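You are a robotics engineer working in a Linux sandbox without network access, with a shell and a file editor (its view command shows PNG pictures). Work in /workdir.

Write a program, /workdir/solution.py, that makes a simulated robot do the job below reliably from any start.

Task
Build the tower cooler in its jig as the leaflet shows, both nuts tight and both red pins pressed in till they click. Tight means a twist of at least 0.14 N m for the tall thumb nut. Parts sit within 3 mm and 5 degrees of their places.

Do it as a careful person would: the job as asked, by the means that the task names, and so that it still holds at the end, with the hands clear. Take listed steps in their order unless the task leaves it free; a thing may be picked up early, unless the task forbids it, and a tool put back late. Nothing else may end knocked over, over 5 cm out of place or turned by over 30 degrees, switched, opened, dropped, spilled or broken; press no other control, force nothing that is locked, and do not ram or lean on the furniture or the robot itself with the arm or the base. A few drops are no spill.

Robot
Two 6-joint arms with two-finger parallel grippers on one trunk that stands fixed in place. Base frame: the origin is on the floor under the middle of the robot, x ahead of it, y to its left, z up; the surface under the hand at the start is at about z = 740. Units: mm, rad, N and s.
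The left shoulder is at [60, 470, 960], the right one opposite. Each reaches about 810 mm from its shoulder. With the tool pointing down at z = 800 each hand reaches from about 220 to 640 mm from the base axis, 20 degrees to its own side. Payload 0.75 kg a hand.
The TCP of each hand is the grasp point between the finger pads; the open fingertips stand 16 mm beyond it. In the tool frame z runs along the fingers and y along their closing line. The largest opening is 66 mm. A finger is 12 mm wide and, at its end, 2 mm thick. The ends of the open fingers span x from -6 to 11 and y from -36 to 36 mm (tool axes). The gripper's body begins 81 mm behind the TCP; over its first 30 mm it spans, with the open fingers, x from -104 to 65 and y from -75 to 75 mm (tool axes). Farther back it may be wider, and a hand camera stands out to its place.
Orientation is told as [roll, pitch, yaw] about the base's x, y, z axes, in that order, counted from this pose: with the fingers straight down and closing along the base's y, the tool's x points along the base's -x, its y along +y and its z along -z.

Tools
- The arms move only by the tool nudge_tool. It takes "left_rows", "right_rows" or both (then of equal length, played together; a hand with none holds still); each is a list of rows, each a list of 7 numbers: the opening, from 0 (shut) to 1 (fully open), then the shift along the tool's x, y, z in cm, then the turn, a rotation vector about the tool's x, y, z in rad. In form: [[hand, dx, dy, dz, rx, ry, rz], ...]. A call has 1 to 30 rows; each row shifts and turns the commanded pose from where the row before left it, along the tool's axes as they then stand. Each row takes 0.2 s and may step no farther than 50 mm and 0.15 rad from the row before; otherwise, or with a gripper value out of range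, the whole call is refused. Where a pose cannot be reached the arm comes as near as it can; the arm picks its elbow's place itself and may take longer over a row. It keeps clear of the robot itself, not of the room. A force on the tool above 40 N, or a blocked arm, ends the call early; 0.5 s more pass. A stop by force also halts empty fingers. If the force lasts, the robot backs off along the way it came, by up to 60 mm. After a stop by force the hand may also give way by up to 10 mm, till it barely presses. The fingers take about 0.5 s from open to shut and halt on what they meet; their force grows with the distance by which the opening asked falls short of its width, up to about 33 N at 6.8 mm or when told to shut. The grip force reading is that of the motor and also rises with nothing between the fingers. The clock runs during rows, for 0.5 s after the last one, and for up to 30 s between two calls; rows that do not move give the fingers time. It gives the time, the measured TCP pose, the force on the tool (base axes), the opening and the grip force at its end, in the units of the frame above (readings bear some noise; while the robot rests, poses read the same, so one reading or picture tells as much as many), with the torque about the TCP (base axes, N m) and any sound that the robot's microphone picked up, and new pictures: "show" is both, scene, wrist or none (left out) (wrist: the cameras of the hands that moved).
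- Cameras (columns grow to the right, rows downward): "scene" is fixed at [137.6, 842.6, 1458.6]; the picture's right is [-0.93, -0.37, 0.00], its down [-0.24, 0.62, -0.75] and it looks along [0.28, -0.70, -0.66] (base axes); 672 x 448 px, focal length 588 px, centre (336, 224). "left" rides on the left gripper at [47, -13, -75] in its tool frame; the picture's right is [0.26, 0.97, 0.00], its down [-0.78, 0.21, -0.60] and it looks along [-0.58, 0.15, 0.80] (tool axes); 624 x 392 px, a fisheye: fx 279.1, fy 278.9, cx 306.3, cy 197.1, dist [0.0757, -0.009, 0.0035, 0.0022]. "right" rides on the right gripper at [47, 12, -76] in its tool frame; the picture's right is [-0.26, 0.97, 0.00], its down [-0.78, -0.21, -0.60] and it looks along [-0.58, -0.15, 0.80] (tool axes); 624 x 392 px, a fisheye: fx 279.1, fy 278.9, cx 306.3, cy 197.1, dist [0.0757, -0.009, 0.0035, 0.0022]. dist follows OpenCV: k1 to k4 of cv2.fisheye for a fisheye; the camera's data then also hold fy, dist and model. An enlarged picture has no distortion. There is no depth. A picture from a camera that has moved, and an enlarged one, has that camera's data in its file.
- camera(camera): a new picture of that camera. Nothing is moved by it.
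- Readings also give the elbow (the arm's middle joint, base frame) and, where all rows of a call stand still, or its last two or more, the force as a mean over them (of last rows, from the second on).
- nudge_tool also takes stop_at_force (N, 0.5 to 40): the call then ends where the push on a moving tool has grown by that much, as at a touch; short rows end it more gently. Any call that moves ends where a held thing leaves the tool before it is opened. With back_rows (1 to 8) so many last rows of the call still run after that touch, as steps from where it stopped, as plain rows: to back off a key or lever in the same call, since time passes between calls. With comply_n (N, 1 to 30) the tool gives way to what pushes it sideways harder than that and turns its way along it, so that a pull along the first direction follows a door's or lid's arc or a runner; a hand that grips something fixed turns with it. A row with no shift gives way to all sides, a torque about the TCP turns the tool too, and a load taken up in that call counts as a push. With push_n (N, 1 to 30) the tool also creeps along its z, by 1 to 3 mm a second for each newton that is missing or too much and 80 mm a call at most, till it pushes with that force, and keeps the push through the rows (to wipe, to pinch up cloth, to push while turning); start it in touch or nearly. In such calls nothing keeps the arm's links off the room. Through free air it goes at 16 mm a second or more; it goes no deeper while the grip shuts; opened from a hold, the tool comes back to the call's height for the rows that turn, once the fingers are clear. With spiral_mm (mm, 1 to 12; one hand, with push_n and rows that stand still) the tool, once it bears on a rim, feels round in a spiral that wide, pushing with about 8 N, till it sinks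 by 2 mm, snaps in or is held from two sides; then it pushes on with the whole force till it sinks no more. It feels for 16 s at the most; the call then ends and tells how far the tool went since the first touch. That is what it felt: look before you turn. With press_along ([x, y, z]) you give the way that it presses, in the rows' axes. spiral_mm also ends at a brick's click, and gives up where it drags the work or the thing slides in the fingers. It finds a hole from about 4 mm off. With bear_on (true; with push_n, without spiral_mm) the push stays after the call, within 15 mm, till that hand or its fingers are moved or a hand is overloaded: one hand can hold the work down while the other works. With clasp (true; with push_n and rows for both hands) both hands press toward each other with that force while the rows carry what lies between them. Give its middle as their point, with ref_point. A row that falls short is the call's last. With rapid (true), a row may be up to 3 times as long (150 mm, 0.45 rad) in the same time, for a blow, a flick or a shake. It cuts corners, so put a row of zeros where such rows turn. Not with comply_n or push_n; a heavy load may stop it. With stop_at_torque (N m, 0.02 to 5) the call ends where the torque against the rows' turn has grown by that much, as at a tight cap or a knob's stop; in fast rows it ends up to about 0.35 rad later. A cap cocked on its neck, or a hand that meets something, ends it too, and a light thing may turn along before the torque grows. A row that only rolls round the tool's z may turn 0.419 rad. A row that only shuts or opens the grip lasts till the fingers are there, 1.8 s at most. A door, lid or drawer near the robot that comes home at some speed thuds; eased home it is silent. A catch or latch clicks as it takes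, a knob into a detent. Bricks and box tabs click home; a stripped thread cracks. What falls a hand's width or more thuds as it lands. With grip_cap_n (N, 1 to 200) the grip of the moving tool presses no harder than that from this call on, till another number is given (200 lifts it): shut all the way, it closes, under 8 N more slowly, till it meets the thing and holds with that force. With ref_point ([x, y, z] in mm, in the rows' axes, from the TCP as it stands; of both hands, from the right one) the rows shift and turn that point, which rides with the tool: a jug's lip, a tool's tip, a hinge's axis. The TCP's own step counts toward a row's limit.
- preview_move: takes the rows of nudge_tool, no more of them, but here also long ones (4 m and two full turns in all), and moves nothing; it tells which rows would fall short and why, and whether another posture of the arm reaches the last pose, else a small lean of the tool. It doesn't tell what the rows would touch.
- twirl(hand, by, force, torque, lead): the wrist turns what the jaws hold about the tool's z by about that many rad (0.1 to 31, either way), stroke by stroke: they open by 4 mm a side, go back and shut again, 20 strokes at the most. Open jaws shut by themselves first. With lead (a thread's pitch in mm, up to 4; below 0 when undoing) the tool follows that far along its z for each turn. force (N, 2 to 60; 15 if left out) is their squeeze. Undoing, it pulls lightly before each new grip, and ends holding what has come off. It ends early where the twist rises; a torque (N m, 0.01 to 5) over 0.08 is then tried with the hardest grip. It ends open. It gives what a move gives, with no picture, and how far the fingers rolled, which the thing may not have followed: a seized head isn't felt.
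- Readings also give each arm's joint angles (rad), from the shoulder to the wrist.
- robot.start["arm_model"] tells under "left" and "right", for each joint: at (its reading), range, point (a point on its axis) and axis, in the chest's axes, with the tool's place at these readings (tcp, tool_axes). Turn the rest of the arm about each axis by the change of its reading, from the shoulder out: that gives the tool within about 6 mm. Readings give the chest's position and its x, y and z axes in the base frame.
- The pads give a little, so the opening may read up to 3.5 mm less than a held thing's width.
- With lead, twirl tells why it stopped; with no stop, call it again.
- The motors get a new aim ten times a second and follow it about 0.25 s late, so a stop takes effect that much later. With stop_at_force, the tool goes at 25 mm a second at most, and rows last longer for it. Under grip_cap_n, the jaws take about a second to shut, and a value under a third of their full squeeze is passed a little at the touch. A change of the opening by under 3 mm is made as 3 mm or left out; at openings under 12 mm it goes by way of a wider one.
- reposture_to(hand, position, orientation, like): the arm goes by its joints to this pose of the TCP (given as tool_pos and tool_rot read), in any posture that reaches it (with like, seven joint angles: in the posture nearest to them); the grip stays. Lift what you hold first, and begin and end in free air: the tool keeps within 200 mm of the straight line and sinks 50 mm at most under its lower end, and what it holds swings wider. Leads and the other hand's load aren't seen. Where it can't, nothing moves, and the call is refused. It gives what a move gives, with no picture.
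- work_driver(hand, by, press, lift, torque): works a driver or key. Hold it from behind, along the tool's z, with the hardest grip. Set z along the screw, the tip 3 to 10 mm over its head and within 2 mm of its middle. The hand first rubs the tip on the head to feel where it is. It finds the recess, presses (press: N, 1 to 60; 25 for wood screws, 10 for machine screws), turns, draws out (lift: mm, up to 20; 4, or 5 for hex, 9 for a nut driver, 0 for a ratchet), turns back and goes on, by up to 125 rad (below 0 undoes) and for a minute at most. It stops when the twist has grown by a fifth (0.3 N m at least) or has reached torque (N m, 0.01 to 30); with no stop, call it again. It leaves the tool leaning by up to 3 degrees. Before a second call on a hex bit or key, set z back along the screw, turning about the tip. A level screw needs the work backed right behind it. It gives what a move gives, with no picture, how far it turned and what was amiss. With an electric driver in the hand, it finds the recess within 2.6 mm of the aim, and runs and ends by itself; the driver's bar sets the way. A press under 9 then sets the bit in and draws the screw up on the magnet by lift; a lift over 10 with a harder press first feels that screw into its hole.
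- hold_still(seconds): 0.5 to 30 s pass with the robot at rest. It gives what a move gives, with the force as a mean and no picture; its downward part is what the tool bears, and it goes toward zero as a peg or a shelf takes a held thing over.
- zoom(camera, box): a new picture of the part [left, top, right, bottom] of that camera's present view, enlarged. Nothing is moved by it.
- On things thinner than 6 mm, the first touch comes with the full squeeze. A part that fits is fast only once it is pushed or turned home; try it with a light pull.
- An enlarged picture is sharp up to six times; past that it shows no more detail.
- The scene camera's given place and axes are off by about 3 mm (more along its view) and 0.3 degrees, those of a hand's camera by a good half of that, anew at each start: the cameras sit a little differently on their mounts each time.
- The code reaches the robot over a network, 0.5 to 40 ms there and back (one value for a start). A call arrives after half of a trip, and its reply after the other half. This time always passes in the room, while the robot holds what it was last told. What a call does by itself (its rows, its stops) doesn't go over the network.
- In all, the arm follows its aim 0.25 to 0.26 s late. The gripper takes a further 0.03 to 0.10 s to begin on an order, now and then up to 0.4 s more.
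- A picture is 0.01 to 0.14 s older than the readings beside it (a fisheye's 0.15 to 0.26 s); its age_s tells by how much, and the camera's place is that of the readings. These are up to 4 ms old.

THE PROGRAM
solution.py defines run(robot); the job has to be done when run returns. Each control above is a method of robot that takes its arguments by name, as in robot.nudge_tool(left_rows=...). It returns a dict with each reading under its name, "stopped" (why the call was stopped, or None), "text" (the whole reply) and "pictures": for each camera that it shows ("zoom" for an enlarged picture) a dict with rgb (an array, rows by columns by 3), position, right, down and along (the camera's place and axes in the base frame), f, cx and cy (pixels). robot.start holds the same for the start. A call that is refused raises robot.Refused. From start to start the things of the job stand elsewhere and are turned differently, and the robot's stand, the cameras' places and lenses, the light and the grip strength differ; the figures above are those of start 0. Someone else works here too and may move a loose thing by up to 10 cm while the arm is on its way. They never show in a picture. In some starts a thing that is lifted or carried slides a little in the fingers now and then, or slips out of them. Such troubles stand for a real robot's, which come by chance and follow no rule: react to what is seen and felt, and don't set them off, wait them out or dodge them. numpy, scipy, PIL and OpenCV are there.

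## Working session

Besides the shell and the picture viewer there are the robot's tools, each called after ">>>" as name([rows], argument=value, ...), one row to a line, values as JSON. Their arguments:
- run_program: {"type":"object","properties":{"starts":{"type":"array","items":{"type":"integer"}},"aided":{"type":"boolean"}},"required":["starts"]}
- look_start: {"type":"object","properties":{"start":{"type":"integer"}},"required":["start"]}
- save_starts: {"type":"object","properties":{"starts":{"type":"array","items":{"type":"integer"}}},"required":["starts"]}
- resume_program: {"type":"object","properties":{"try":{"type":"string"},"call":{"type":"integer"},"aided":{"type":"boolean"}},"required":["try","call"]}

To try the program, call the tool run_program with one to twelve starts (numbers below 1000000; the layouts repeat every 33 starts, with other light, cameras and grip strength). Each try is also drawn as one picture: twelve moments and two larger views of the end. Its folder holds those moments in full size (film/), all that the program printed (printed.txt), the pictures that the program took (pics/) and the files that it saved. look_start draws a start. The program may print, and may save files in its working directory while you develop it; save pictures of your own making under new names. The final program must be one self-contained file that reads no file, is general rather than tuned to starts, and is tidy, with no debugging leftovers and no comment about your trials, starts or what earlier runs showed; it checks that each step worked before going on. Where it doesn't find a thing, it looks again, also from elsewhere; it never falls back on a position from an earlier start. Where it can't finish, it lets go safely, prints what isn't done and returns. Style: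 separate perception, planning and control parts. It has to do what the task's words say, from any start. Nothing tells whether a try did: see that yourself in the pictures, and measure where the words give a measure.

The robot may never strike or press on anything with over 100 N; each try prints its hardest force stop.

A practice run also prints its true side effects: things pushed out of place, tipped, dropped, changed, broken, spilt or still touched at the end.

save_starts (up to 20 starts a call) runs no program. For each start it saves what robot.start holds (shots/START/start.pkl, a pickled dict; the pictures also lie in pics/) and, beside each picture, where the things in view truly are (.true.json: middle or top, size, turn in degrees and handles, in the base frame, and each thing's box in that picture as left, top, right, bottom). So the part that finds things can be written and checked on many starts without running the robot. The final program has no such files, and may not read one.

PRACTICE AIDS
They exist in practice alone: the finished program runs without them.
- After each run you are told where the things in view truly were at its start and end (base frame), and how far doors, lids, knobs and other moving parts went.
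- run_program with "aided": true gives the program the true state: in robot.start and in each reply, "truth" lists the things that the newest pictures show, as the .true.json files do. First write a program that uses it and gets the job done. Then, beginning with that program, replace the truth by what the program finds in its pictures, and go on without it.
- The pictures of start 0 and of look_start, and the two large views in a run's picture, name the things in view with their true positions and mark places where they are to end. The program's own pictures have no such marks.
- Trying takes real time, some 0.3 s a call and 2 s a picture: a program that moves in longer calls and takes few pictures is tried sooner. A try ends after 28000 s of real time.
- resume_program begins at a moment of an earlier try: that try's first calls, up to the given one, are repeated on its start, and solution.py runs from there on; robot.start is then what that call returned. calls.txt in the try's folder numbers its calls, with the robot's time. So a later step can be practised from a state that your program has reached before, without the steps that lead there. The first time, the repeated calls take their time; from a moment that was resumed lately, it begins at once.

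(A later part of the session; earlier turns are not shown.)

```bash
cd /workdir; cat src/e_x_find.py
```

```text
# =====================================================================================
# Perception: finding things whose place is not known
# =====================================================================================

class Colours:
    """Sorts a view's pixels by comparing them with the blue of the bare table."""

    def __init__(self, view):
        r, g, b = np.moveaxis(np.log(cv2.GaussianBlur(view.rgb.astype(np.float32), (0, 0), 1.1) + 10), 2, 0)
        blue, green = b - r, g - r
        bluish = (green > 0.25 * blue) & (green < 0.9 * blue + 0.03)
        likely = bluish & (blue > 0.17) & (b > np.log(70))
        hue, light = (np.median(blue[likely]), np.median(b[likely])) if likely.mean() > 0.02 else (0.45, np.log(160))
        self.light = np.maximum(r, b) - light
        self.warmth = -blue
        self.red = (green < -0.45) & (b - g > 0.4 * green)
        self.tab = (blue > hue + 0.4) & (b - g > 0.36) & (self.light > -0.9)
        self.bare = bluish & (blue > 0.36 * hue) & (self.light > -1.25) & ~self.tab
        self.dark = (self.light < -0.3) & ~self.bare
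        self.glare = r > np.log(255)
        self.white = 0.03 + 0.35 * (0.5 - hue)

    def suit(self, kind, at):
        """Whether the pixels have the colours of this kind of thing."""
        red, dark, warm = self.red[at].mean(), self.dark[at].mean(), (self.warmth[at] > self.white + 0.25).mean()
        if kind is PIN:
            return red > 0.35
        if kind is FAN:
            return dark > 0.2 and self.tab[at].mean() > 0.015
        if kind in (RACK, BLOCK, COVER):
            return dark > 0.35 and warm < (0.7 if kind is RACK else 0.4)
        if kind is COPPER_PACK:
            return warm > 0.5 and dark < 0.8
        if kind in (BASE, PIPE):
            return warm > 0.1 or self.glare[at].mean() > 0.3
        if kind is ALUMINIUM_PACK:
            return warm < 0.03 and dark < 0.4 and (self.warmth[at] > self.white + 0.1).mean() < 0.1
        return red < 0.2 and warm < 0.2 and dark < 0.6


def silhouette(view, shape, T, grow=0, mask=None):
    """The pixels that the shape covers; T is its pose in the camera's axes."""
    mask = np.zeros(view.rgb.shape[:2], np.uint8) if mask is None else mask
    for corners in shape.hulls:
        seen = carry(T, corners)
        if seen[:, 2].max() > 5:
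            outline = cv2.convexHull(np.clip(view.pixels(seen), -2e4, 2e4).round().astype(np.int32))
            cv2.fillConvexPoly(mask, outline, 1)
            if grow:
                cv2.polylines(mask, [outline], True, 1, 2 * grow)
    return mask


def swell(mask, pixels):
    return cv2.dilate(mask, cv2.getStructuringElement(cv2.MORPH_ELLIPSE, (2 * pixels + 1,) * 2))


class Finder:
    """Explains what is not bare table in a view by the shapes of the things that are missing."""

    def __init__(self, world, view):
        self.world, self.view, self.colours = world, view, Colours(view)
        self.fingers = np.zeros(view.rgb.shape[:2], np.uint8)
        for shape, T, _ in view.screens:
            silhouette(view, shape, T, 8, self.fingers)
        bare = cv2.morphologyEx(self.colours.bare.astype(np.uint8) & ~self.fingers, cv2.MORPH_OPEN, np.ones((9, 9)))
        _, labels, stats, _ = cv2.connectedComponentsWithStats(bare)
        self.open_table = bare & (stats[labels, cv2.CC_STAT_AREA] > 4000)
        self.table, self.tried = np.zeros_like(bare), []
        if self.open_table.any():
            cv2.fillConvexPoly(self.table, cv2.convexHull(cv2.findNonZero(self.open_table)), 1)

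    def explained(self, apart=None):
        mask = self.fingers.copy()
        for thing in self.world.things:
            if thing is not apart and (thing.parent is self.view.hand or not isinstance(thing.parent, Hand)):
                silhouette(self.view, thing.shape, self.world.expect(self.view, thing)[0], 4, mask)
        return mask

    def blobs(self, known):
        """Each unexplained patch: its pixels, its middle and the square of its width in mm."""
        view = self.view
        rest = (~self.colours.bare & (known == 0) & (self.table > 0)).astype(np.uint8)
        rest = cv2.morphologyEx(rest, cv2.MORPH_OPEN, np.ones((4, 4)))
        count, labels = cv2.connectedComponents(swell(rest, 3))
        found = []
        for label in range(1, count):
            uv = np.argwhere((labels == label) & (rest > 0))[:, ::-1]
            ray = np.r_[(uv.mean(0) - view.centre) / view.f, 1]
            away = norm(view.on_level(uv.mean(0), TABLE + 10) - view.at[:3, 3])
            area = len(uv) * (away / view.f) ** 2 / norm(ray) ** 3
            if area > 60 and away < 800:
                found.append((uv, area))
        return sorted(found, key=lambda blob: -blob[1])

    def judge(self, kind, T, fit, known):
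        """How well a fit does by its edges, by what it covers and by what lies around it."""
        view, colours = self.view, self.colours
        inside = silhouette(view, kind.shape, T)
        shown = (inside > 0) & (known == 0)
        if shown.sum() < max(0.5 * inside.sum(), 30) or view.inside(view.pixels(carry(T, kind.shape.cloud))).mean() < 0.8:
            return 0.0
        around = (swell(inside, 8) > swell(inside, 3)) & (known == 0) & (self.table > 0)
        filled = 1 - colours.bare[shown].mean()
        alone = colours.bare[around].mean() if around.any() else 0.0
        if not colours.suit(kind, shown):
            return 0.0
        return fit.score * min(1.0, filled / 0.7) ** 2 * min(1.0, 0.6 + 0.5 * alone)

    def slid(self, shape, rest, spot, yaw, reach):
        """Slide the shape, turned by yaw, over the table; `reach` counts in the shape's radii."""
        view = self.view
        size = shape.radius * view.f / max(carry(inv(view.at), spot)[2], 50)
        W = pose(rot_z(yaw), spot - rot_z(yaw) @ carry(rest, shape.middle)) @ rest
        _, at, normals, _ = edge_samples(view, shape, inv(view.at) @ W, count=90)
        if len(at) < 12:
            return -1.0, spot, yaw, W
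        slide, score = slide_match(view, at, normals, np.clip(reach * size, 6, 140), 2 if size < 45 else 4 if size < 120 else 8)
        moved = view.on_level(view.project(spot) + slide, spot[2])
        return score, moved, yaw, shift(*(moved - spot)) @ W

    def guesses(self, kind, rest, uv):
        """The most promising poses of the kind on the patch."""
        shape, upright = kind.shape, abs(rest[2, 2]) > 0.99
        turns = 1 if kind.round and upright else 24 // len(kind.twins) if upright else 24
        points = self.view.on_level(uv[::7], TABLE + carry(rest, shape.middle)[2])
        spot = (np.percentile(points, 10, axis=0) + np.percentile(points, 90, axis=0)) / 2
        reach = max(0.45, 0.5 * np.ptp(points, axis=0).max() / shape.radius - 0.5)
        coarse = [self.slid(shape, rest, spot, rad(15) * k, reach) for k in range(turns)]
        fine = [max((self.slid(shape, rest, at, yaw + rad(more), 0.15) for more in (-5, 0, 5)), key=lambda g: g[0])
                for _, at, yaw, _ in sorted(coarse, key=lambda g: -g[0])[:4]]
        fine.sort(key=lambda g: -g[0])
        return [W for score, _, _, W in fine[:3] if score > max(0.75 * fine[0][0], 0)]

    def best_on(self, uv, area, kinds, known, fallen):
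        """The best explanation of a patch: its merit, the kind, its guessed pose and the fit."""
        view, best = self.view, (0.0, None, None, None)
        patch = np.zeros(known.shape, bool)
        patch[uv[:, 1], uv[:, 0]] = True
        for kind in kinds:
            if not 0.12 < area / kind.shape.radius ** 2 < 8:
                continue
            for rest in kind.rests if fallen else kind.rests[:1]:
                for W in self.guesses(kind, rest, uv):
                    T = inv(view.at) @ W
                    doubt = self.world.camera_doubt(view, T) + on_table(W, 4, 8)
                    others = self.world.in_front(view, kind.shape, T)
                    fit = fit_edges(view, kind.shape, T, doubt, others, max(6, 0.15 * kind.shape.radius * view.f / T[2, 3]))
                    merit = self.judge(kind, fit.T, fit, known)
                    covered = silhouette(view, kind.shape, fit.T, 3)[patch].mean()
                    merit *= min(1.0, 0.45 + 0.7 * covered)
                    if merit > best[0]:
                        best = merit, kind, W, fit
        return best

    def search(self, wanted, fallen=False):
        """Go through the patches not yet tried, the largest first, and yield the best match of each."""
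        while wanted():
            self.world.aim_view(self.view)
            known = self.explained()
            fresh = [(uv, area) for uv, area in self.blobs(known) if not any(
                norm(uv.mean(0) - at) < 6 and 0.8 < area / size < 1.25 and set(wanted()) <= kinds
                for at, size, kinds in self.tried)]
            if not fresh:
                return
            uv, area = fresh[0]
            self.tried.append((uv.mean(0), area, set(wanted())))
            merit, kind, W, fit = self.best_on(uv, area, wanted(), known, fallen)
            if kind and merit > 0.15: debug('blob', uv.mean(0).round(), round(area), kind, round(merit, 2), round(fit.score, 2), W[:2, 3].round())
            if merit > (0.5 if kind in (JIG, *PLATES) else 0.33):
                yield merit, kind, W, fit

    def bareness(self, shape, W, apart=None):
        """How much of what the shape would cover shows bare table; None if too little of it would show."""
        self.world.aim_view(self.view)
        T = inv(self.view.at) @ W
        seen = carry(T, shape.cloud[::5])
        if seen[:, 2].min() < 30 or self.view.inside(self.view.pixels(seen)).mean() < 0.7:
            return None
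        inside = silhouette(self.view, shape, T) > 0
        shown = inside & (self.explained(apart) == 0)
        return self.colours.bare[shown].mean() if shown.sum() > max(0.5 * inside.sum(), 30) else None

    def rejoin(self, thing):
        """Find a known thing that a badly known camera shows far from where it is expected."""
        world, view = self.world, self.view
        world.things.remove(thing)
        fit = next((fit for *_, fit in self.search(lambda: [thing.kind])), None)
        world.things.append(thing)
        if fit:
            expected = world.expect(view, thing)[0]
            start = min((fit.T @ twin for twin in thing.kind.twins), key=lambda T: norm(gap(expected, T)[3:]))
            world.accept(view, thing, world.match(view, thing, start=start))
        return fit is not None


def add_missing(world, finders, kinds, fallen=False):
    """Add the missing things of these kinds: clear matches at once, then the best of the doubtful ones."""
    def wanted():
        return [kind for kind in kinds if len(world.all(kind)) < kind.count]

    def add(finder, kind, W, fit):
        thing = world.put(Thing(kind, W), W, on_table(W, 50, 30))
        world.accept(finder.view, thing, fit)
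        if kind is RACK:
            for x in RACK_PLACES:
                world.put(Thing(PIPE, pose()), shift(x, 0, 4), spread((0.7, 0.4, 0.2), (0.4, 1.2, 1.0)), thing)
        for other in finders:
            if other is not finder and other.bareness(kind.shape, thing.T, thing) is not None:
                world.observe(other.view, thing, 0.5)

    def stands(finder, kind, W):
        if kind not in wanted() or finder.bareness(kind.shape, W) is None:
            return False
        return all((other.bareness(kind.shape, W) or 0) < 0.8 for other in finders)

    doubtful = []
    while True:
        for finder in finders:
            for merit, *match in finder.search(wanted, fallen):
                if merit > 0.6:
                    add(finder, *match)
                else:
                    doubtful.append((merit, finder, *match))
        doubtful.sort(key=lambda entry: entry[0])
        while doubtful and not stands(*doubtful[-1][1:4]):
            doubtful.pop()
        if not doubtful:
            return
        add(*doubtful.pop()[1:])


class TableMap:
    """A chart of where the bare table has been seen, and where something else."""

    CELL, CORNER, SIZE = 5.0, np.array([100.0, -900.0]), (190, 360)

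    def __init__(self):
        self.bare, self.seen = np.zeros(self.SIZE, bool), np.zeros(self.SIZE, bool)
        self.points = np.dstack([*(np.indices(self.SIZE) * self.CELL + self.CORNER[:, None, None]), np.full(self.SIZE, TABLE)])

    def add(self, finder):
        view = finder.view
        seen = carry(inv(view.at), self.points)
        uv = view.pixels(seen)
        shown = view.inside(uv) & (seen[..., 2] > 50) & (view.at[2, 3] - TABLE > 0.5 * np.linalg.norm(seen, axis=2))
        col, row = uv[shown].round().astype(int).T
        self.bare[shown] |= finder.open_table[row, col] > 0
        self.seen[shown] |= finder.fingers[row, col] == 0

    def inland(self):
        """For each cell, how far it lies inside the table's rim."""
        top = np.zeros(self.SIZE, np.uint8)
        bare = cv2.morphologyEx(self.bare.astype(np.uint8), cv2.MORPH_OPEN, np.ones((7, 7)))
        if bare.any():
            cv2.fillConvexPoly(top, cv2.convexHull(cv2.findNonZero(bare)), 1)
        return cv2.distanceTransform(top, cv2.DIST_L2, 3) * self.CELL

    def leaflet(self):
        """The pose of a wide board's foot, with bare table before and beside it, or None."""
        chart = (self.bare * 1.0 - (self.seen & ~self.bare)).astype(np.float32)
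        x, y = np.indices((61, 121)) * self.CELL - np.array([150.0, 300.0])[:, None, None]
        best = 0.0, None
        for yaw in rad(np.arange(-30, 31, 1.5)):
            behind, beside = x * np.cos(yaw) + y * np.sin(yaw), np.abs(y * np.cos(yaw) - x * np.sin(yaw))
            board = (behind > 0) & (behind < 50) & (beside < 211)
            mask = (((behind > -30) & (behind < 25) & (beside < 250) & ~board) * 1.0 - board).astype(np.float32)
            score = cv2.filter2D(chart, -1, mask, borderType=cv2.BORDER_CONSTANT) / np.abs(mask).sum()
            cell = np.unravel_index(score.argmax(), self.SIZE)
            if score[cell] > best[0]:
                best = score[cell], pose(rot_z(yaw), self.points[cell])
        debug('leaflet', best[0])
        return best[1] if best[0] > 0.7 else None
```

```bash
cd /workdir; cat src/f_plan.py
```

```text
# =====================================================================================
# Planning: room, viewpoints, routes and grips
# =====================================================================================

class Mishap(Exception):
    """A step went otherwise than planned; it may work when tried again."""


ROLLS = np.array([pose(rot_z(a)) for a in rad(np.arange(0, 360, 5))])
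TRUNK = Shape().box((60, 125), 400, (TABLE, 960)).done(15)


def lean_of(T):
    return np.arccos(np.clip(-T[..., 2, 2], -1, 1))


class Room:
    """The space that the things leave free as they stand now, above the given floor."""

    def __init__(self, world, apart=(), floor=TABLE, spare=2.0):
        self.clouds = [TRUNK.cloud] + [carry(thing.where(), thing.shape.cloud) for thing in world.things
                                       if thing not in apart and not isinstance(thing.parent, Hand)]
        self.lows, self.highs = (np.array([limit(cloud, 0) for cloud in self.clouds]) for limit in (np.min, np.max))
        self.floor, self.spare = floor, spare

    def distance(self, shape, W, limit, floor_spare=0.0):
        corners = carry(W, shape.corners)
        low, high = corners.min(0), corners.max(0)
        least = min(limit, low[2] - self.floor + floor_spare)
        for index in np.flatnonzero((self.lows < high + limit).all(1) & (self.highs > low - limit).all(1)):
            cloud = self.clouds[index]
            cloud = cloud[((cloud > low - limit) & (cloud < high + limit)).all(1)]
            if len(cloud) and least > -3:
                least = min(least, shape.distance(carry(inv(W), cloud), max(least, 0.1)))
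        return least

    def clearance(self, chain, q, opening, limit=8.0, load=None):
        """The room round the arm; the farther a link is from the fingers, the more it needs."""
        forearm, T, _, _ = chain.links(q)
        bodies = [(shape, T @ U, 0.0, 3.0) for shape, U in fingers_at(opening)]
        bodies += [(PALM, T, self.spare, 0.0), (FOREARM, forearm, 10.0, 0.0)]
        if load is not None:
            bodies.append((load.shape, T @ load.T, 0.0, 0.0))
        for shape, W, spare, floor_spare in bodies:
            limit = min(limit, self.distance(shape, W, limit + spare, floor_spare) - spare)
            if limit < -2:
                break
        return limit


def viewpoint(room, hand, point, distance, unlike=()):
    """Joint angles at which the camera looks down on the point, otherwise than from the given tool poses."""
    chain, eye, slant = hand.chain, hand.mount.T[:3, 3], rad(14)
    back = np.arctan2(*(chain.shoulder - point)[1::-1])
    ways = [(0.0, 0.0)] + list(itertools.product(rad([14, 27, 40, 52]), back + rad([0, 45, -45, 100, -100, 180])))
    turns = np.array([rot_z(side) @ rot_y(tilt) @ rot_z(roll) @ POINTING_DOWN @ rot_y(slant)
                      for tilt, side in ways for roll in rad(np.arange(0, 360, 24))])
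    poses = np.array([pose(R, point - R @ (eye + distance * rot_y(-slant)[:, 2])) for R in turns])
    angles, rays = chain.joints(poses), turns @ rot_y(-slant)[:, 2]
    cost = chain.strain(poses) + (np.arccos(np.clip(-rays[:, 2], -1, 1)) / 0.4) ** 2
    cost += 0.4 * np.abs(angles - hand.joints()).max(1)
    for T in unlike:
        cost += 3 * np.exp(np.einsum("ijk,jk->i", turns, T[:3, :3]) - 3)
        cost += 2 * np.exp(-(np.linalg.norm(rays - T[:3, :3] @ rot_y(-slant)[:, 2], axis=1) / 0.25) ** 2)
    for index in np.argsort(cost)[:60]:
        if np.isfinite(cost[index]) and room.clearance(chain, angles[index], FULL_OPENING, 25) > 20:
            return angles[index]
    return None


def between(chain, a, b, pitch=12.0):
    """Joint angles from a to b, b included, in small steps of the tool."""
    travel = norm(chain.pose(a)[:3, 3] - chain.pose(b)[:3, 3]) + 150 * np.abs(b - a).max()
    return list(np.linspace(a, b, int(travel / pitch) + 2)[1:])


def straight(chain, A, B, pitch=5.0):
    """Joint angles along the tool's straight line from A to B, B included."""
    change = gap(A, B)
    count = int((norm(change[:3]) + 150 * norm(change[3:])) / pitch) + 1
    return list(chain.joints(np.array([A @ step(change * t) for t in np.arange(1, count + 1) / count]), 602))


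def route(room, hand, start, end, opening):
    """The lowest way between two postures that keeps clear of everything."""
    chain = hand.chain
    A, B = chain.pose(start), chain.pose(end)
    if norm(A[:3, 3] - B[:3, 3]) < 1 and np.abs(start - end).max() < 0.01:
        return [end]
    roomy = 14.0
    ends = [room.clearance(chain, q, opening, roomy, hand.load) for q in (start, end)]

    def free(path, widening):
        tools = np.array([chain.pose(q)[:3, 3] for q in [start] + path])
        run = np.cumsum(np.linalg.norm(np.diff(tools, axis=0), axis=1) + 60 * np.abs(np.diff([start] + path, axis=0)).max(1))
        need = np.minimum(roomy, np.minimum(ends[0] + widening * run, ends[1] + widening * (run[-1] - run)) - 1.5)
        need = np.maximum(need, min(*ends, 3.5) - 1.5)
        order = np.argsort(np.arange(len(path)) * 0.618 % 1)
        return all(room.clearance(chain, path[i], opening, max(need[i], 0) + 0.5, hand.load) >= need[i] for i in order)

    def rise(T, level, backwards):
        way = -T[:3, 2] if backwards else UP
        return shift(*(way * max(level - T[2, 3], 0) / max(way[2], 0.5))) @ T

    lowest = min(A[2, 3], B[2, 3])
    levels = lowest + np.array([0, 25, 55, 90, 130, 175, 230, 300])
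    for widening, level, backwards in itertools.product((0.08, 0.02, -0.03), levels, (False, True)):
        up, down = (straight(chain, T, rise(T, level, backwards), 10) for T in (A, B))
        path = up + between(chain, up[-1], down[-1]) + down[-2::-1] + [end]
        if free(path, widening):
            return path
    raise Mishap(f"no free way for the {hand.name} hand")


class Holds:
    """What it costs one hand to hold a kind of part at each of some poses, by each of its grips.

    The tool has to get to the given heights over the pose and `back` behind it. Reach is
    weighed at once; room is checked only for the holds that come into question."""

    def __init__(self, room, hand, kind, poses, heights, back, gap_mm, lean_weight, grips=None):
        self.room, self.hand, self.heights, self.back, self.gap = room, hand, heights, back, gap_mm
        self.grips = kind.grips if grips is None else grips
        self.parts = np.array(poses)[:, None] @ kind.twins
        self.tools = self.parts[:, None] @ np.array([grip.T for grip in self.grips])[:, None]
        lean = lean_of(self.tools)
        self.cost = np.where(lean < rad(80), lean_weight * lean ** 2, np.inf)
        self.cost += np.max([hand.chain.strain(T) for T in self.stations(self.tools)], axis=0)
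        self.checked = np.zeros(self.cost.shape, bool)

    def stations(self, T):
        return [shift(z=h) @ T for h in self.heights] + ([T @ shift(z=-self.back)] if self.back else [])

    def best(self):
        """The least cost for each pose and grip."""
        return self.cost.min(2)

    def choice(self, place, grip):
        return place, grip, int(self.cost[place, grip].argmin())

    def confirm(self, place, grip):
        """Whether the best twin's cost already counts its room; if not, it does from now on."""
        index, chain = self.choice(place, grip), self.hand.chain
        if self.checked[index]:
            return True
        room, opening = 5.0, min(self.grips[grip].width + 2 * self.gap, FULL_OPENING)
        for T in self.stations(self.tools[index]):
            room = min(room, self.room.clearance(chain, chain.joints(T), opening, room)) if room > 0.8 else room
        self.cost[index] += ((5 - room) / 2.5) ** 2 if room > 0.8 else np.inf
        self.checked[index] = True
        return False


class Transfer:
    """One hand's move of a part from one of the `take` poses to one of the `put` poses, in one grip."""

    def __init__(self, take, put):
        self.take, self.put, self.hand = take, put, take.hand
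        self.liking = np.array([grip.cost for grip in take.grips])

    def costs(self):
        """The cost for each pair of poses and each grip."""
        return self.take.best()[:, None] + self.put.best()[None] + self.liking

    def confirm(self, source, target, grip):
        return self.take.confirm(source, grip) and self.put.confirm(target, grip)

    def plan(self, source, target, grip, cost):
        _, _, twin = index = self.take.choice(source, grip)
        part = self.take.parts[source, 0]
        chosen = self.take.grips[grip]
        return Move(self.hand, source, Grip(inv(part) @ self.take.tools[index], chosen.width, chosen.cost),
                    self.put.parts[target, 0], cost)


class Move:
    """Which hand takes which of the candidates in which grip, and where it puts it."""

    def __init__(self, hand, source, grip, target, cost):
        self.hand, self.source, self.grip, self.target, self.cost = hand, source, grip, target, cost


def cheapest(transfers):
    """The best single move of any of the hands, or None."""
    while True:
        costs = np.array([transfer.costs() for transfer in transfers])
        which, *index = np.unravel_index(costs.argmin(), costs.shape)
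        if not np.isfinite(costs.min()):
            return None
        if transfers[which].confirm(*index):
            return transfers[which].plan(*index, float(costs.min()))


def cheapest_relay(firsts, seconds):
    """The first of the best two moves that meet at a pose on the table, or None."""
    while True:
        there = np.array([transfer.costs() for transfer in firsts])
        onward = np.array([transfer.costs() for transfer in seconds])
        total = there.min((0, 1, 3)) + onward.min((0, 2, 3))
        spot = int(total.argmin())
        if not np.isfinite(total[spot]):
            return None
        one, source, grip = np.unravel_index(there[:, :, spot].argmin(), there[:, :, spot].shape)
        two, target, regrip = np.unravel_index(onward[:, spot].argmin(), onward[:, spot].shape)
        if firsts[one].confirm(source, spot, grip) and seconds[two].confirm(spot, target, regrip):
            return firsts[one].plan(source, spot, grip, float(total[spot]))


class Planner:
    """Chooses how to get a part to its seat."""

    BACK_OFF, PICK_GAP, RELEASE_GAP = 55.0, 5.0, 3.0

    def __init__(self, world, table):
        self.world, self.table = world, table

    def taking(self, room, hand, kind, poses, lift=30.0):
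        return Holds(room, hand, kind, poses, (0, lift), self.BACK_OFF, self.PICK_GAP, 2.0)

    def seating(self, room, hand, seat, target, grips=None):
        heights = seat.short, (seat.short + seat.entry) / 2, seat.entry + 25
        return Holds(room, hand, seat.kind, [target], heights, 0, self.RELEASE_GAP, 4.0, grips)

    def laying(self, room, hand, kind, poses, grips=None):
        return Holds(room, hand, kind, poses, (0, 30), 0, self.PICK_GAP, 2.0, grips)

    def free_spots(self, room, kind, near, count=5):
        """Points on the table with room for the kind, about the given point and apart from each other."""
        table, taken = self.table, np.ones(self.table.SIZE, np.uint8)
        for cloud in room.clouds:
            cells = np.clip(((cloud[:, :2] - table.CORNER) / table.CELL).round().astype(int), 0, np.array(table.SIZE) - 1)
            taken[cells[:, 0], cells[:, 1]] = 0
        free = cv2.distanceTransform(cv2.erode(taken, np.ones((3, 3))), cv2.DIST_L2, 5) * table.CELL + table.CELL
        spare = np.minimum(free, table.inland() - 10) - kind.shape.radius
        cost = np.linalg.norm(table.points[..., :2] - near[:2], axis=2) + 4 * np.maximum(30 - spare, 0)
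        cost[spare < 4] = np.inf
        spots = []
        while len(spots) < count and np.isfinite(cost.min()):
            spots.append(table.points[np.unravel_index(cost.argmin(), cost.shape)])
            cost[np.linalg.norm(table.points - spots[-1], axis=2) < 60] = np.inf
        return spots

    def resting_poses(self, room, thing, near):
        """Where the thing could wait: a pipe in the rack, other parts at free spots, turned every way."""
        kind, poses = thing.kind, []
        if kind is PIPE:
            slots = [self.world.all(RACK)[0].T @ shift(x, 0, 4.5) for x in RACK_PLACES]
            return [W for W in slots if all(norm(pipe.where()[:3, 3] - W[:3, 3]) > 15 for pipe in self.world.all(PIPE))]
        for spot, rest in itertools.product(self.free_spots(room, kind, near), kind.rests[:2 if kind is NUT else 1]):
            middle = carry(rest, kind.shape.middle) * (1, 1, 0)
            yaws = rad(np.arange(0, 360 / (len(kind.twins) if rest[2, 2] > 0.99 else 1), 22.5))
            poses += [pose(rot_z(yaw), spot - rot_z(yaw) @ middle) @ rest for yaw in yaws]
        return poses

    def moves(self, thing, seat, target):
        """The best direct move of the thing to its seat, and a function for the best way by a relay."""
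        world, kind = self.world, thing.kind
        room = Room(world, [thing])
        lift = 45.0 if thing.parent else 30.0
        takes = [self.taking(room, hand, kind, [thing.where()], lift) for hand in world.hands]
        seats = [self.seating(room, hand, seat, target) for hand in world.hands]

        def by_relay():
            reaching = [take.hand for take in takes if np.isfinite(take.cost).any()]
            near = np.array([310.0, 0]) if len(reaching) != 1 else np.array([310.0, -40.0 * reaching[0].chain.side])
            poses = self.resting_poses(room, thing, near)
            return poses and cheapest_relay(
                [Transfer(take, self.laying(room, take.hand, kind, poses)) for take in takes],
                [Transfer(self.taking(room, put.hand, kind, poses), put) for put in seats])

        return cheapest([Transfer(*pair) for pair in zip(takes, seats)]), by_relay


def rolls_about(room, chain, axis, need):
    """The longest run of free tool poses that roll about the axis with the closing line nearly level."""
    tools = axis @ ROLLS
    angles, best = chain.joints(tools), []
    able = np.isfinite(chain.strain(tools)) & (np.abs(tools[:, 2, 1]) < np.sin(rad(10)))
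    free = [ok and room.clearance(chain, q, NUT_HEAD + 5, 4) > need for ok, q in zip(able, angles)]
    for first in np.flatnonzero(free):
        run, after = [first], (first + 1) % len(ROLLS)
        while len(run) < 34 and free[after] and (angles[after, 5] - angles[run[-1], 5]) * chain.side > 0:
            run, after = run + [after], (after + 1) % len(ROLLS)
        best = max(best, run, key=len)
    return tools[best]


def best_stroke(world, nut, head):
    """The hand and the tool's poses for the roll that turns the nut farthest, with as little lean as reach allows."""
    room, best = Room(world, [nut], spare=-1.5), (0.0, None, None)
    for need in (2.5, 1.0, -0.5):
        for hand, side in itertools.product(world.hands, rad(np.arange(0, 360, 6))):
            axes = np.array([pose(rot_z(side) @ rot_y(lean) @ POINTING_DOWN, head) for lean in rad(np.arange(0, 40, 1.0))])
            axes = axes @ shift(z=NUT_BITE - FINGER_TIP)
            within = np.flatnonzero(hand.chain.span(axes) < hand.chain.REACH - 0.5)
            if len(within) and (within[0] or not side):
                tools = rolls_about(room, hand.chain, axes[within[0]], need)
                merit = (len(tools) - 1) * (1 - 1.5 * lean_of(axes[within[0]]) ** 2) - 0.1 * within[0]
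                if merit > best[0]:
                    best = merit, hand, tools
        if best[0] > 2:
            break
    debug("stroke", need, best[0])
    return best[1:]
```

```bash
cd /workdir; cat src/g_arm.py src/h_scout.py
```

```text
# =====================================================================================
# Control: moving one arm and taking its pictures
# =====================================================================================

class Slipped(Mishap):
    """The part has left the fingers."""


class Arm:
    """Drives one hand by rows.

    A soft joint trails its command by an amount that hangs on the way it last moved, its
    `heading`. That amount is added to every command; `trim` learns what the model lacks."""

    STIFFNESS = np.array([100.0, 550, 450, 25, 70, 25])
    LEARNING = np.array([0.55, 0.35, 0.45, 0.5, 0.45, 0.5])

    def __init__(self, robot, world, hand):
        self.robot, self.world, self.hand, self.chain, self.name = robot, world, hand, hand.chain, hand.name
        self.opening, self.reply = FULL_OPENING, robot.start
        self.goal = self.turning_point = self.command = hand.reading
        self.heading, self.trim = np.ones(6), np.zeros((2, 6))
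        self.parked, self.gripped = False, None

    def take(self, reply):
        self.reply = reply
        for hand in self.world.hands:
            hand.read(reply)
        self.world.moved(self.hand, self.hand.reading)
        return reply

    def band(self, reading):
        """How far the command has to lead each joint to move it back, and to move it ahead."""
        _, T, axes, points = self.chain.links(reading)
        weight = 1.6 + (points[2] - points[1] + T[:3, 3] - points[3]) @ np.cross(axes[1], UP) / 208
        return rad([[-0.12, -weight, -0.6, -0.1, -0.2, -0.15], [0.12, -0.12 * weight, -0.1, 0.1, 0.12, 0.15]]) + self.trim

    def trailing(self, reading):
        back, ahead = self.band(reading)
        return np.where(self.heading > 0, ahead, back)

    def command_for(self, reading):
        """The command that brings the joints on from the last goal to these readings."""
        travel = (reading - self.turning_point) * self.heading
        self.heading = np.where(travel < -rad(0.06), -self.heading, self.heading)
        self.turning_point = np.where((travel > 0) | (travel < -rad(0.06)), reading, self.turning_point)
        self.trim *= np.exp(-np.abs(reading - self.goal) * (3, 0.7, 1.5, 3, 3, 3))
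        self.goal = reading
        return reading + self.trailing(reading)

    def reposture(self, reading):
        """Go by the joints to these readings; that also makes the commanded pose known again."""
        command = self.command_for(reading)
        T = self.chain.pose(command)
        turn = Rotation.from_matrix(T[:3, :3] @ POINTING_DOWN).as_euler("xyz")
        self.take(self.robot.reposture_to(hand=self.name, position=T[:3, 3].tolist(), orientation=turn.tolist(),
                                          like=np.insert(command, 2, 0).tolist()))
        self.command = command

    def rows_to(self, commands):
        """Rows through the commands, split where a step would be too long."""
        rows, aim = [], self.chain.pose(self.command)
        for self.command in commands:
            start, end = aim, self.chain.pose(self.command)
            change = gap(start, end)
            longest = 0.148 if np.abs(change[:5]).max() > 1e-9 else 0.4
            parts = int(max(norm(change[:3]) / 49, norm(change[3:]) / longest)) + 1
            for part in range(1, parts + 1):
                row, aim = gap(aim, start @ step(change * part / parts)), start @ step(change * part / parts)
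                rows.append([self.opening / FULL_OPENING, *(row[:3] / 10).tolist(), *row[3:].tolist()])
        return rows

    def play(self, rows, **options):
        """Play the rows. A stop that was not asked for, or a lost load, is a mishap."""
        load = self.hand.load if self.opening == 0 and self.gripped else None
        for first in range(0, len(rows), 30):
            reply = self.take(self.robot.nudge_tool(**{self.name + "_rows": rows[first:first + 30]}, **options))
            debug_arm(self)
            if reply["stopped"] or options:
                self.trim[:] = 0
                self.reposture(self.hand.reading)
            if load and (self.hand.width < self.gripped - 2.5 or "left the tool" in (reply["stopped"] or "")):
                raise Slipped(f"the {load.kind} slipped out of the {self.name} hand")
            if reply["stopped"] and not options:
                raise Mishap(f"the {self.name} arm was stopped: {reply['stopped']}")
        return reply

    def send(self, commands, **options):
        return self.play(self.rows_to(commands), **options)

    def follow(self, path, speed=200.0, rest=0):
        """Move along true joint angles at this speed (mm/s), more slowly near both ends."""
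        self.parked = False
        path = np.array([self.goal] + [q - self.hand.error() for q in path])
        tools = [self.chain.pose(q) for q in path]
        steps = [gap(A, B) for A, B in zip(tools, tools[1:])]
        run = np.r_[0, np.cumsum([max(norm(s[:3]), 300 * norm(s[3:])) + 1e-6 for s in steps])]
        pace = np.minimum(0.2 * speed, 14 + 0.6 * np.minimum(run, run[-1] - run))
        time = np.r_[0, np.cumsum(np.diff(run) * 2 / (pace[1:] + pace[:-1]))]
        marks = np.linspace(0, time[-1], int(time[-1] + 0.8) + 1 + (time[-1] < 0.2))[1:]
        commands = [self.command_for(np.array([np.interp(mark, time, joint) for joint in path.T])) for mark in marks]
        return self.send(commands + commands[-1:] * rest)

    def planned(self):
        """The true joint angles that the arm was last sent to."""
        return self.goal + self.hand.error()

    def line(self, T, speed=100.0, rest=0):
        return self.follow(straight(self.chain, self.chain.pose(self.planned()), T), speed, rest)

    def travel(self, room, q, rest=1):
        opening = self.hand.width if self.hand.load else max(self.opening, self.hand.width)
        return self.follow(route(room, self.hand, self.planned(), q, opening), 200.0, rest)

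    def force(self):
        return np.array(self.reply[self.name + "_force"])

    def ease(self, T, learn=True):
        """One short step to T, making up for part of what the last one fell short by; gives the upward force."""
        if learn:
            self.trim[(self.heading > 0).astype(int), np.arange(6)] += self.LEARNING * (self.goal - self.hand.reading)
        self.send([self.command_for(self.chain.joints(T) - self.hand.error())])
        debug("  eased", self.hand.where()[:3, 3] - T[:3, 3], self.force()[2])
        return self.force()[2]

    def press(self, poses, forces):
        """Go through poses that the tool is about at, and push with these forces (base axes)."""
        commands = []
        for T, force in zip(poses, forces):
            self.goal = self.turning_point = self.chain.joints(T) - self.hand.error()
            torques = self.chain.slopes(self.goal)[:3].T @ (force @ T[:3, :3]) / 1000
            commands.append(self.goal + self.trailing(self.goal) + torques / self.STIFFNESS)
        return self.send(commands)

    def set_opening(self, opening, rows=1):
        self.opening, self.gripped = float(np.clip(opening, 0, FULL_OPENING)), None
        self.send([self.command] * rows)
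        self.gripped = self.hand.width

    def wring(self, T, span, wide, narrow, strokes=1, pace=0.3):
        """Shut to `narrow` on what stands at T and roll through the span, stroke by stroke; gives the last twist.

        The other joints are told the middle of their friction, so that the shaking does not move them."""
        roll = np.array([0, 0, 0, 0, 0, self.chain.side * span])
        start = self.chain.joints(T) - self.hand.error() - roll / 2
        self.opening, self.trim = wide, np.zeros((2, 6))
        rows = self.rows_to([self.command, np.r_[self.command[:5], start[5]]])
        if norm(T[:3, 3] - self.hand.where()[:3, 3]) > 2.5:
            self.goal = self.turning_point = self.hand.reading
            rows += self.rows_to([self.command_for(start)] * 3)
        poised, parts = start + self.band(start).mean(0), int(span / pace) + 1
        for stroke in range(strokes):
            self.opening = wide
            rows += self.rows_to([self.command, poised, poised] if stroke else [poised])
            self.opening = narrow
            rows += self.rows_to([poised + roll * part / parts for part in (*range(parts + 1), parts)])
        self.goal = self.turning_point = start + roll
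        self.play(rows)
        return -float(np.array(self.reply[self.name + "_torque"]) @ read_pose(self.reply, self.name)[:3, 2])

    def look(self, point, radius):
        """An enlarged picture of what lies within the radius of the point."""
        hand, lens = self.hand, self.hand.lens
        seen = carry(inv(hand.where() @ hand.mount.T), point)
        depth = max(seen[2], 0.4 * norm(seen))
        half = float(np.clip(radius * norm(seen) / depth ** 2, 0.17, 0.9))
        rays = np.clip(seen[:2] / depth, half - 2, 2 - half) + half * np.array([[-1, 0], [1, 0], [0, -0.3], [0, 0.3]])
        K = np.array([[lens["f"], 0, lens["cx"]], [0, lens["fy"], lens["cy"]], [0, 0, 1.0]])
        uv = cv2.fisheye.distortPoints(rays[None], K, np.array(lens["dist"], float))[0]
        height, width = lens["rgb"].shape[:2]
        top = float(np.clip(uv[2, 1], 0, height - 12))
        box = [max(uv[0, 0], 0.0), top, min(uv[1, 0], width), np.clip(uv[3, 1], top + 12, height)]
        picture = self.robot.zoom(camera=self.name, box=[float(v) for v in box])["pictures"]["zoom"]
        view = View(picture, None)
        view.hand, view.reading = hand, self.chain.joints(camera_pose(picture) @ inv(hand.given_mount))
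        view.screens = [(shape, inv(hand.mount.T) @ T, 2.0) for shape, T in fingers_at(hand.width)]
        hand.reading = view.reading
        self.world.aim_view(view)
        return view


# =====================================================================================
# Control: looking round the table
# =====================================================================================

class Stuck(Exception):
    """The job cannot be finished."""


class Scout:
    """Moves the cameras about, to calibrate them on the jig and to find what is missing."""

    def __init__(self, world, arms):
        self.world, self.arms, self.table, self.charted = world, arms, TableMap(), False

    def room(self, apart=()):
        """Until the table is charted, all that may stand on it is kept clear of."""
        return Room(self.world, apart, TABLE if self.charted else TABLE + 125)

    def park(self, arm):
        side = arm.chain.side
        if not arm.parked:
            arm.opening = FULL_OPENING if arm.hand.width > 40 else arm.opening
            arm.travel(self.room(), arm.chain.joints(pose(rot_z(-side) @ POINTING_DOWN, (260, -470 * side, 1030))), 0)
            arm.parked = True

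    def call(self, hand):
        """The hand's arm, with the other one out of its way."""
        for arm in self.arms:
            if arm.hand is not hand:
                self.park(arm)
        return next(arm for arm in self.arms if arm.hand is hand)

    def visit(self, hand, point, distance, radius, unlike=()):
        """A view of the point from about that far, or None if the hand cannot get one."""
        q = viewpoint(self.room(), hand, point, distance, unlike)
        if q is None:
            return None
        arm = self.call(hand)
        arm.opening = FULL_OPENING
        arm.travel(self.room(), q)
        return arm.look(point, radius)

    def find_jig(self, hand):
        """Get the jig into a view of this hand, whose errors are not known yet."""
        world, side, earlier = self.world, -hand.chain.side, []
        for x, y in ((450, 0), (420, 60 * side), (480, 200 * side), (400, -120 * side), (500, 0)):
            point = world.all(JIG)[0].middle() if world.all(JIG) else np.array([x, y, TABLE])
            view = self.visit(hand, point, 340 if world.all(JIG) else 430, 170 if world.all(JIG) else 270, earlier)
            if view:
                earlier.append(hand.where())
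                finder = Finder(world, view)
                if world.all(JIG) and finder.rejoin(world.all(JIG)[0]):
                    return earlier[-1:]
                if not world.all(JIG):
                    add_missing(world, [finder], [JIG])
                    if world.all(JIG):
                        return earlier[-1:]
        raise Stuck("the jig was not found")

    def calibrate(self, hand):
        """Look at the jig from several sides, which shows the errors of the joints and of the camera's mount."""
        earlier, good = self.find_jig(hand), 0
        jig = self.world.all(JIG)[0]
        for _ in range(7):
            view = self.visit(hand, jig.middle(), 280, 120, earlier)
            if view and good < 3:
                earlier.append(hand.where())
                good += self.world.observe(view, jig, 0.55).score >= 0.55 or Finder(self.world, view).rejoin(jig)
                debug_view(self.world, view, "calibrate")
            if good == 3:
                return
        raise Stuck(f"the {hand.name} camera could not be calibrated")

    def stations(self, hand):
        """Points on the table from which a hand's half of it is seen."""
        middle, side = self.world.all(JIG)[0].T[:3, 3], -hand.chain.side
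        return [middle + (x, side * y, 0) for x, y in ((-110, 130), (130, 130), (130, 400), (-110, 400))]

    def survey(self):
        world, finders = self.world, []
        for arm in self.arms:
            arm.reposture(arm.hand.reading)
        for hand in world.hands:
            self.calibrate(hand)
            views = [self.visit(hand, point, 390, 240) for point in self.stations(hand)]
            finders += [Finder(world, view) for view in views if view]
        self.chart(finders)
        for finder in finders: debug_view(world, finder.view, "survey")
        for kind in (LEAFLET, RACK, BLOCK, *PARTS):
            self.seek(kind, kind.count, needed=kind not in (LEAFLET, BLOCK))
        self.charted = True

    def chart(self, finders, fallen=False):
        """Enter in the world what these views show."""
        world = self.world
        for finder in finders:
            world.aim_view(finder.view)
            self.table.add(finder)
        foot = None if world.all(LEAFLET) else self.table.leaflet()
        if foot is not None:
            world.put(Thing(LEAFLET, foot), foot, on_table(foot, 4, 1))
        add_missing(world, finders, [RACK])
        add_missing(world, finders, [BLOCK, *(kind for kind in PARTS if fallen or kind is not PIPE)], fallen)
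        self.riddles = [finder.view.on_level(uv.mean(0), TABLE + 8) for finder in finders
                        for uv, area in finder.blobs(finder.explained()) if area > 150]

    def scan(self, view, fallen=False):
        """Check the loose things that the view shows, drop those that are gone, and add the missing."""
        world, finder = self.world, Finder(self.world, view)
        for thing in [thing for thing in world.things if thing.parent is None and thing.kind in PARTS]:
            if finder.bareness(thing.shape, thing.T, thing) is not None:
                world.loosen(thing, on_table(thing.T, 1.5, 2, 0))
                fit = world.observe(view, thing, 0.45)
                if fit.score < 0.45 and (finder.bareness(thing.shape, thing.T, thing) or 0) > 0.45:
                    debug("gone", thing.kind, thing.T[:3, 3])
                    world.forget(thing)
        self.chart([finder], fallen)
        debug_view(world, view, "scan")

    def nearest_hand(self, point):
        return min(self.world.hands, key=lambda hand: norm(hand.chain.shoulder - point))

    def seek(self, kind, count, near=None, fallen=False, needed=True):
        """Look till that many things of the kind are known: near a point first, then everywhere."""
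        world = self.world
        inland = self.table.inland()
        cell = lambda p: tuple(np.clip(((p[:2] - self.table.CORNER) / self.table.CELL).astype(int), 0, np.array(inland.shape) - 1))
        riddles = []
        for point in self.riddles:
            if inland[cell(point)] > 15 and all(norm(point - other) > 90 for other in riddles):
                riddles.append(point)
        everywhere = [(point, 380, 235) for hand in world.hands for point in self.stations(hand)]
        spots = [(near, 300, 185)] * 2 if near is not None else [(point, 300, 150) for point in riddles[:6]]
        earlier = {}
        for point, distance, radius in spots + (everywhere * 2 if needed else everywhere[1::4]):
            if len(world.all(kind)) >= count:
                return
            hand, before = self.nearest_hand(point), earlier.setdefault(tuple(point), [])
            view = self.visit(hand, point, distance, radius, before or [hand.where()])
            if view:
                before.append(hand.where())
                self.scan(view, fallen)
        if needed and len(world.all(kind)) < count:
            raise Stuck(f"a {kind} was not found")
```

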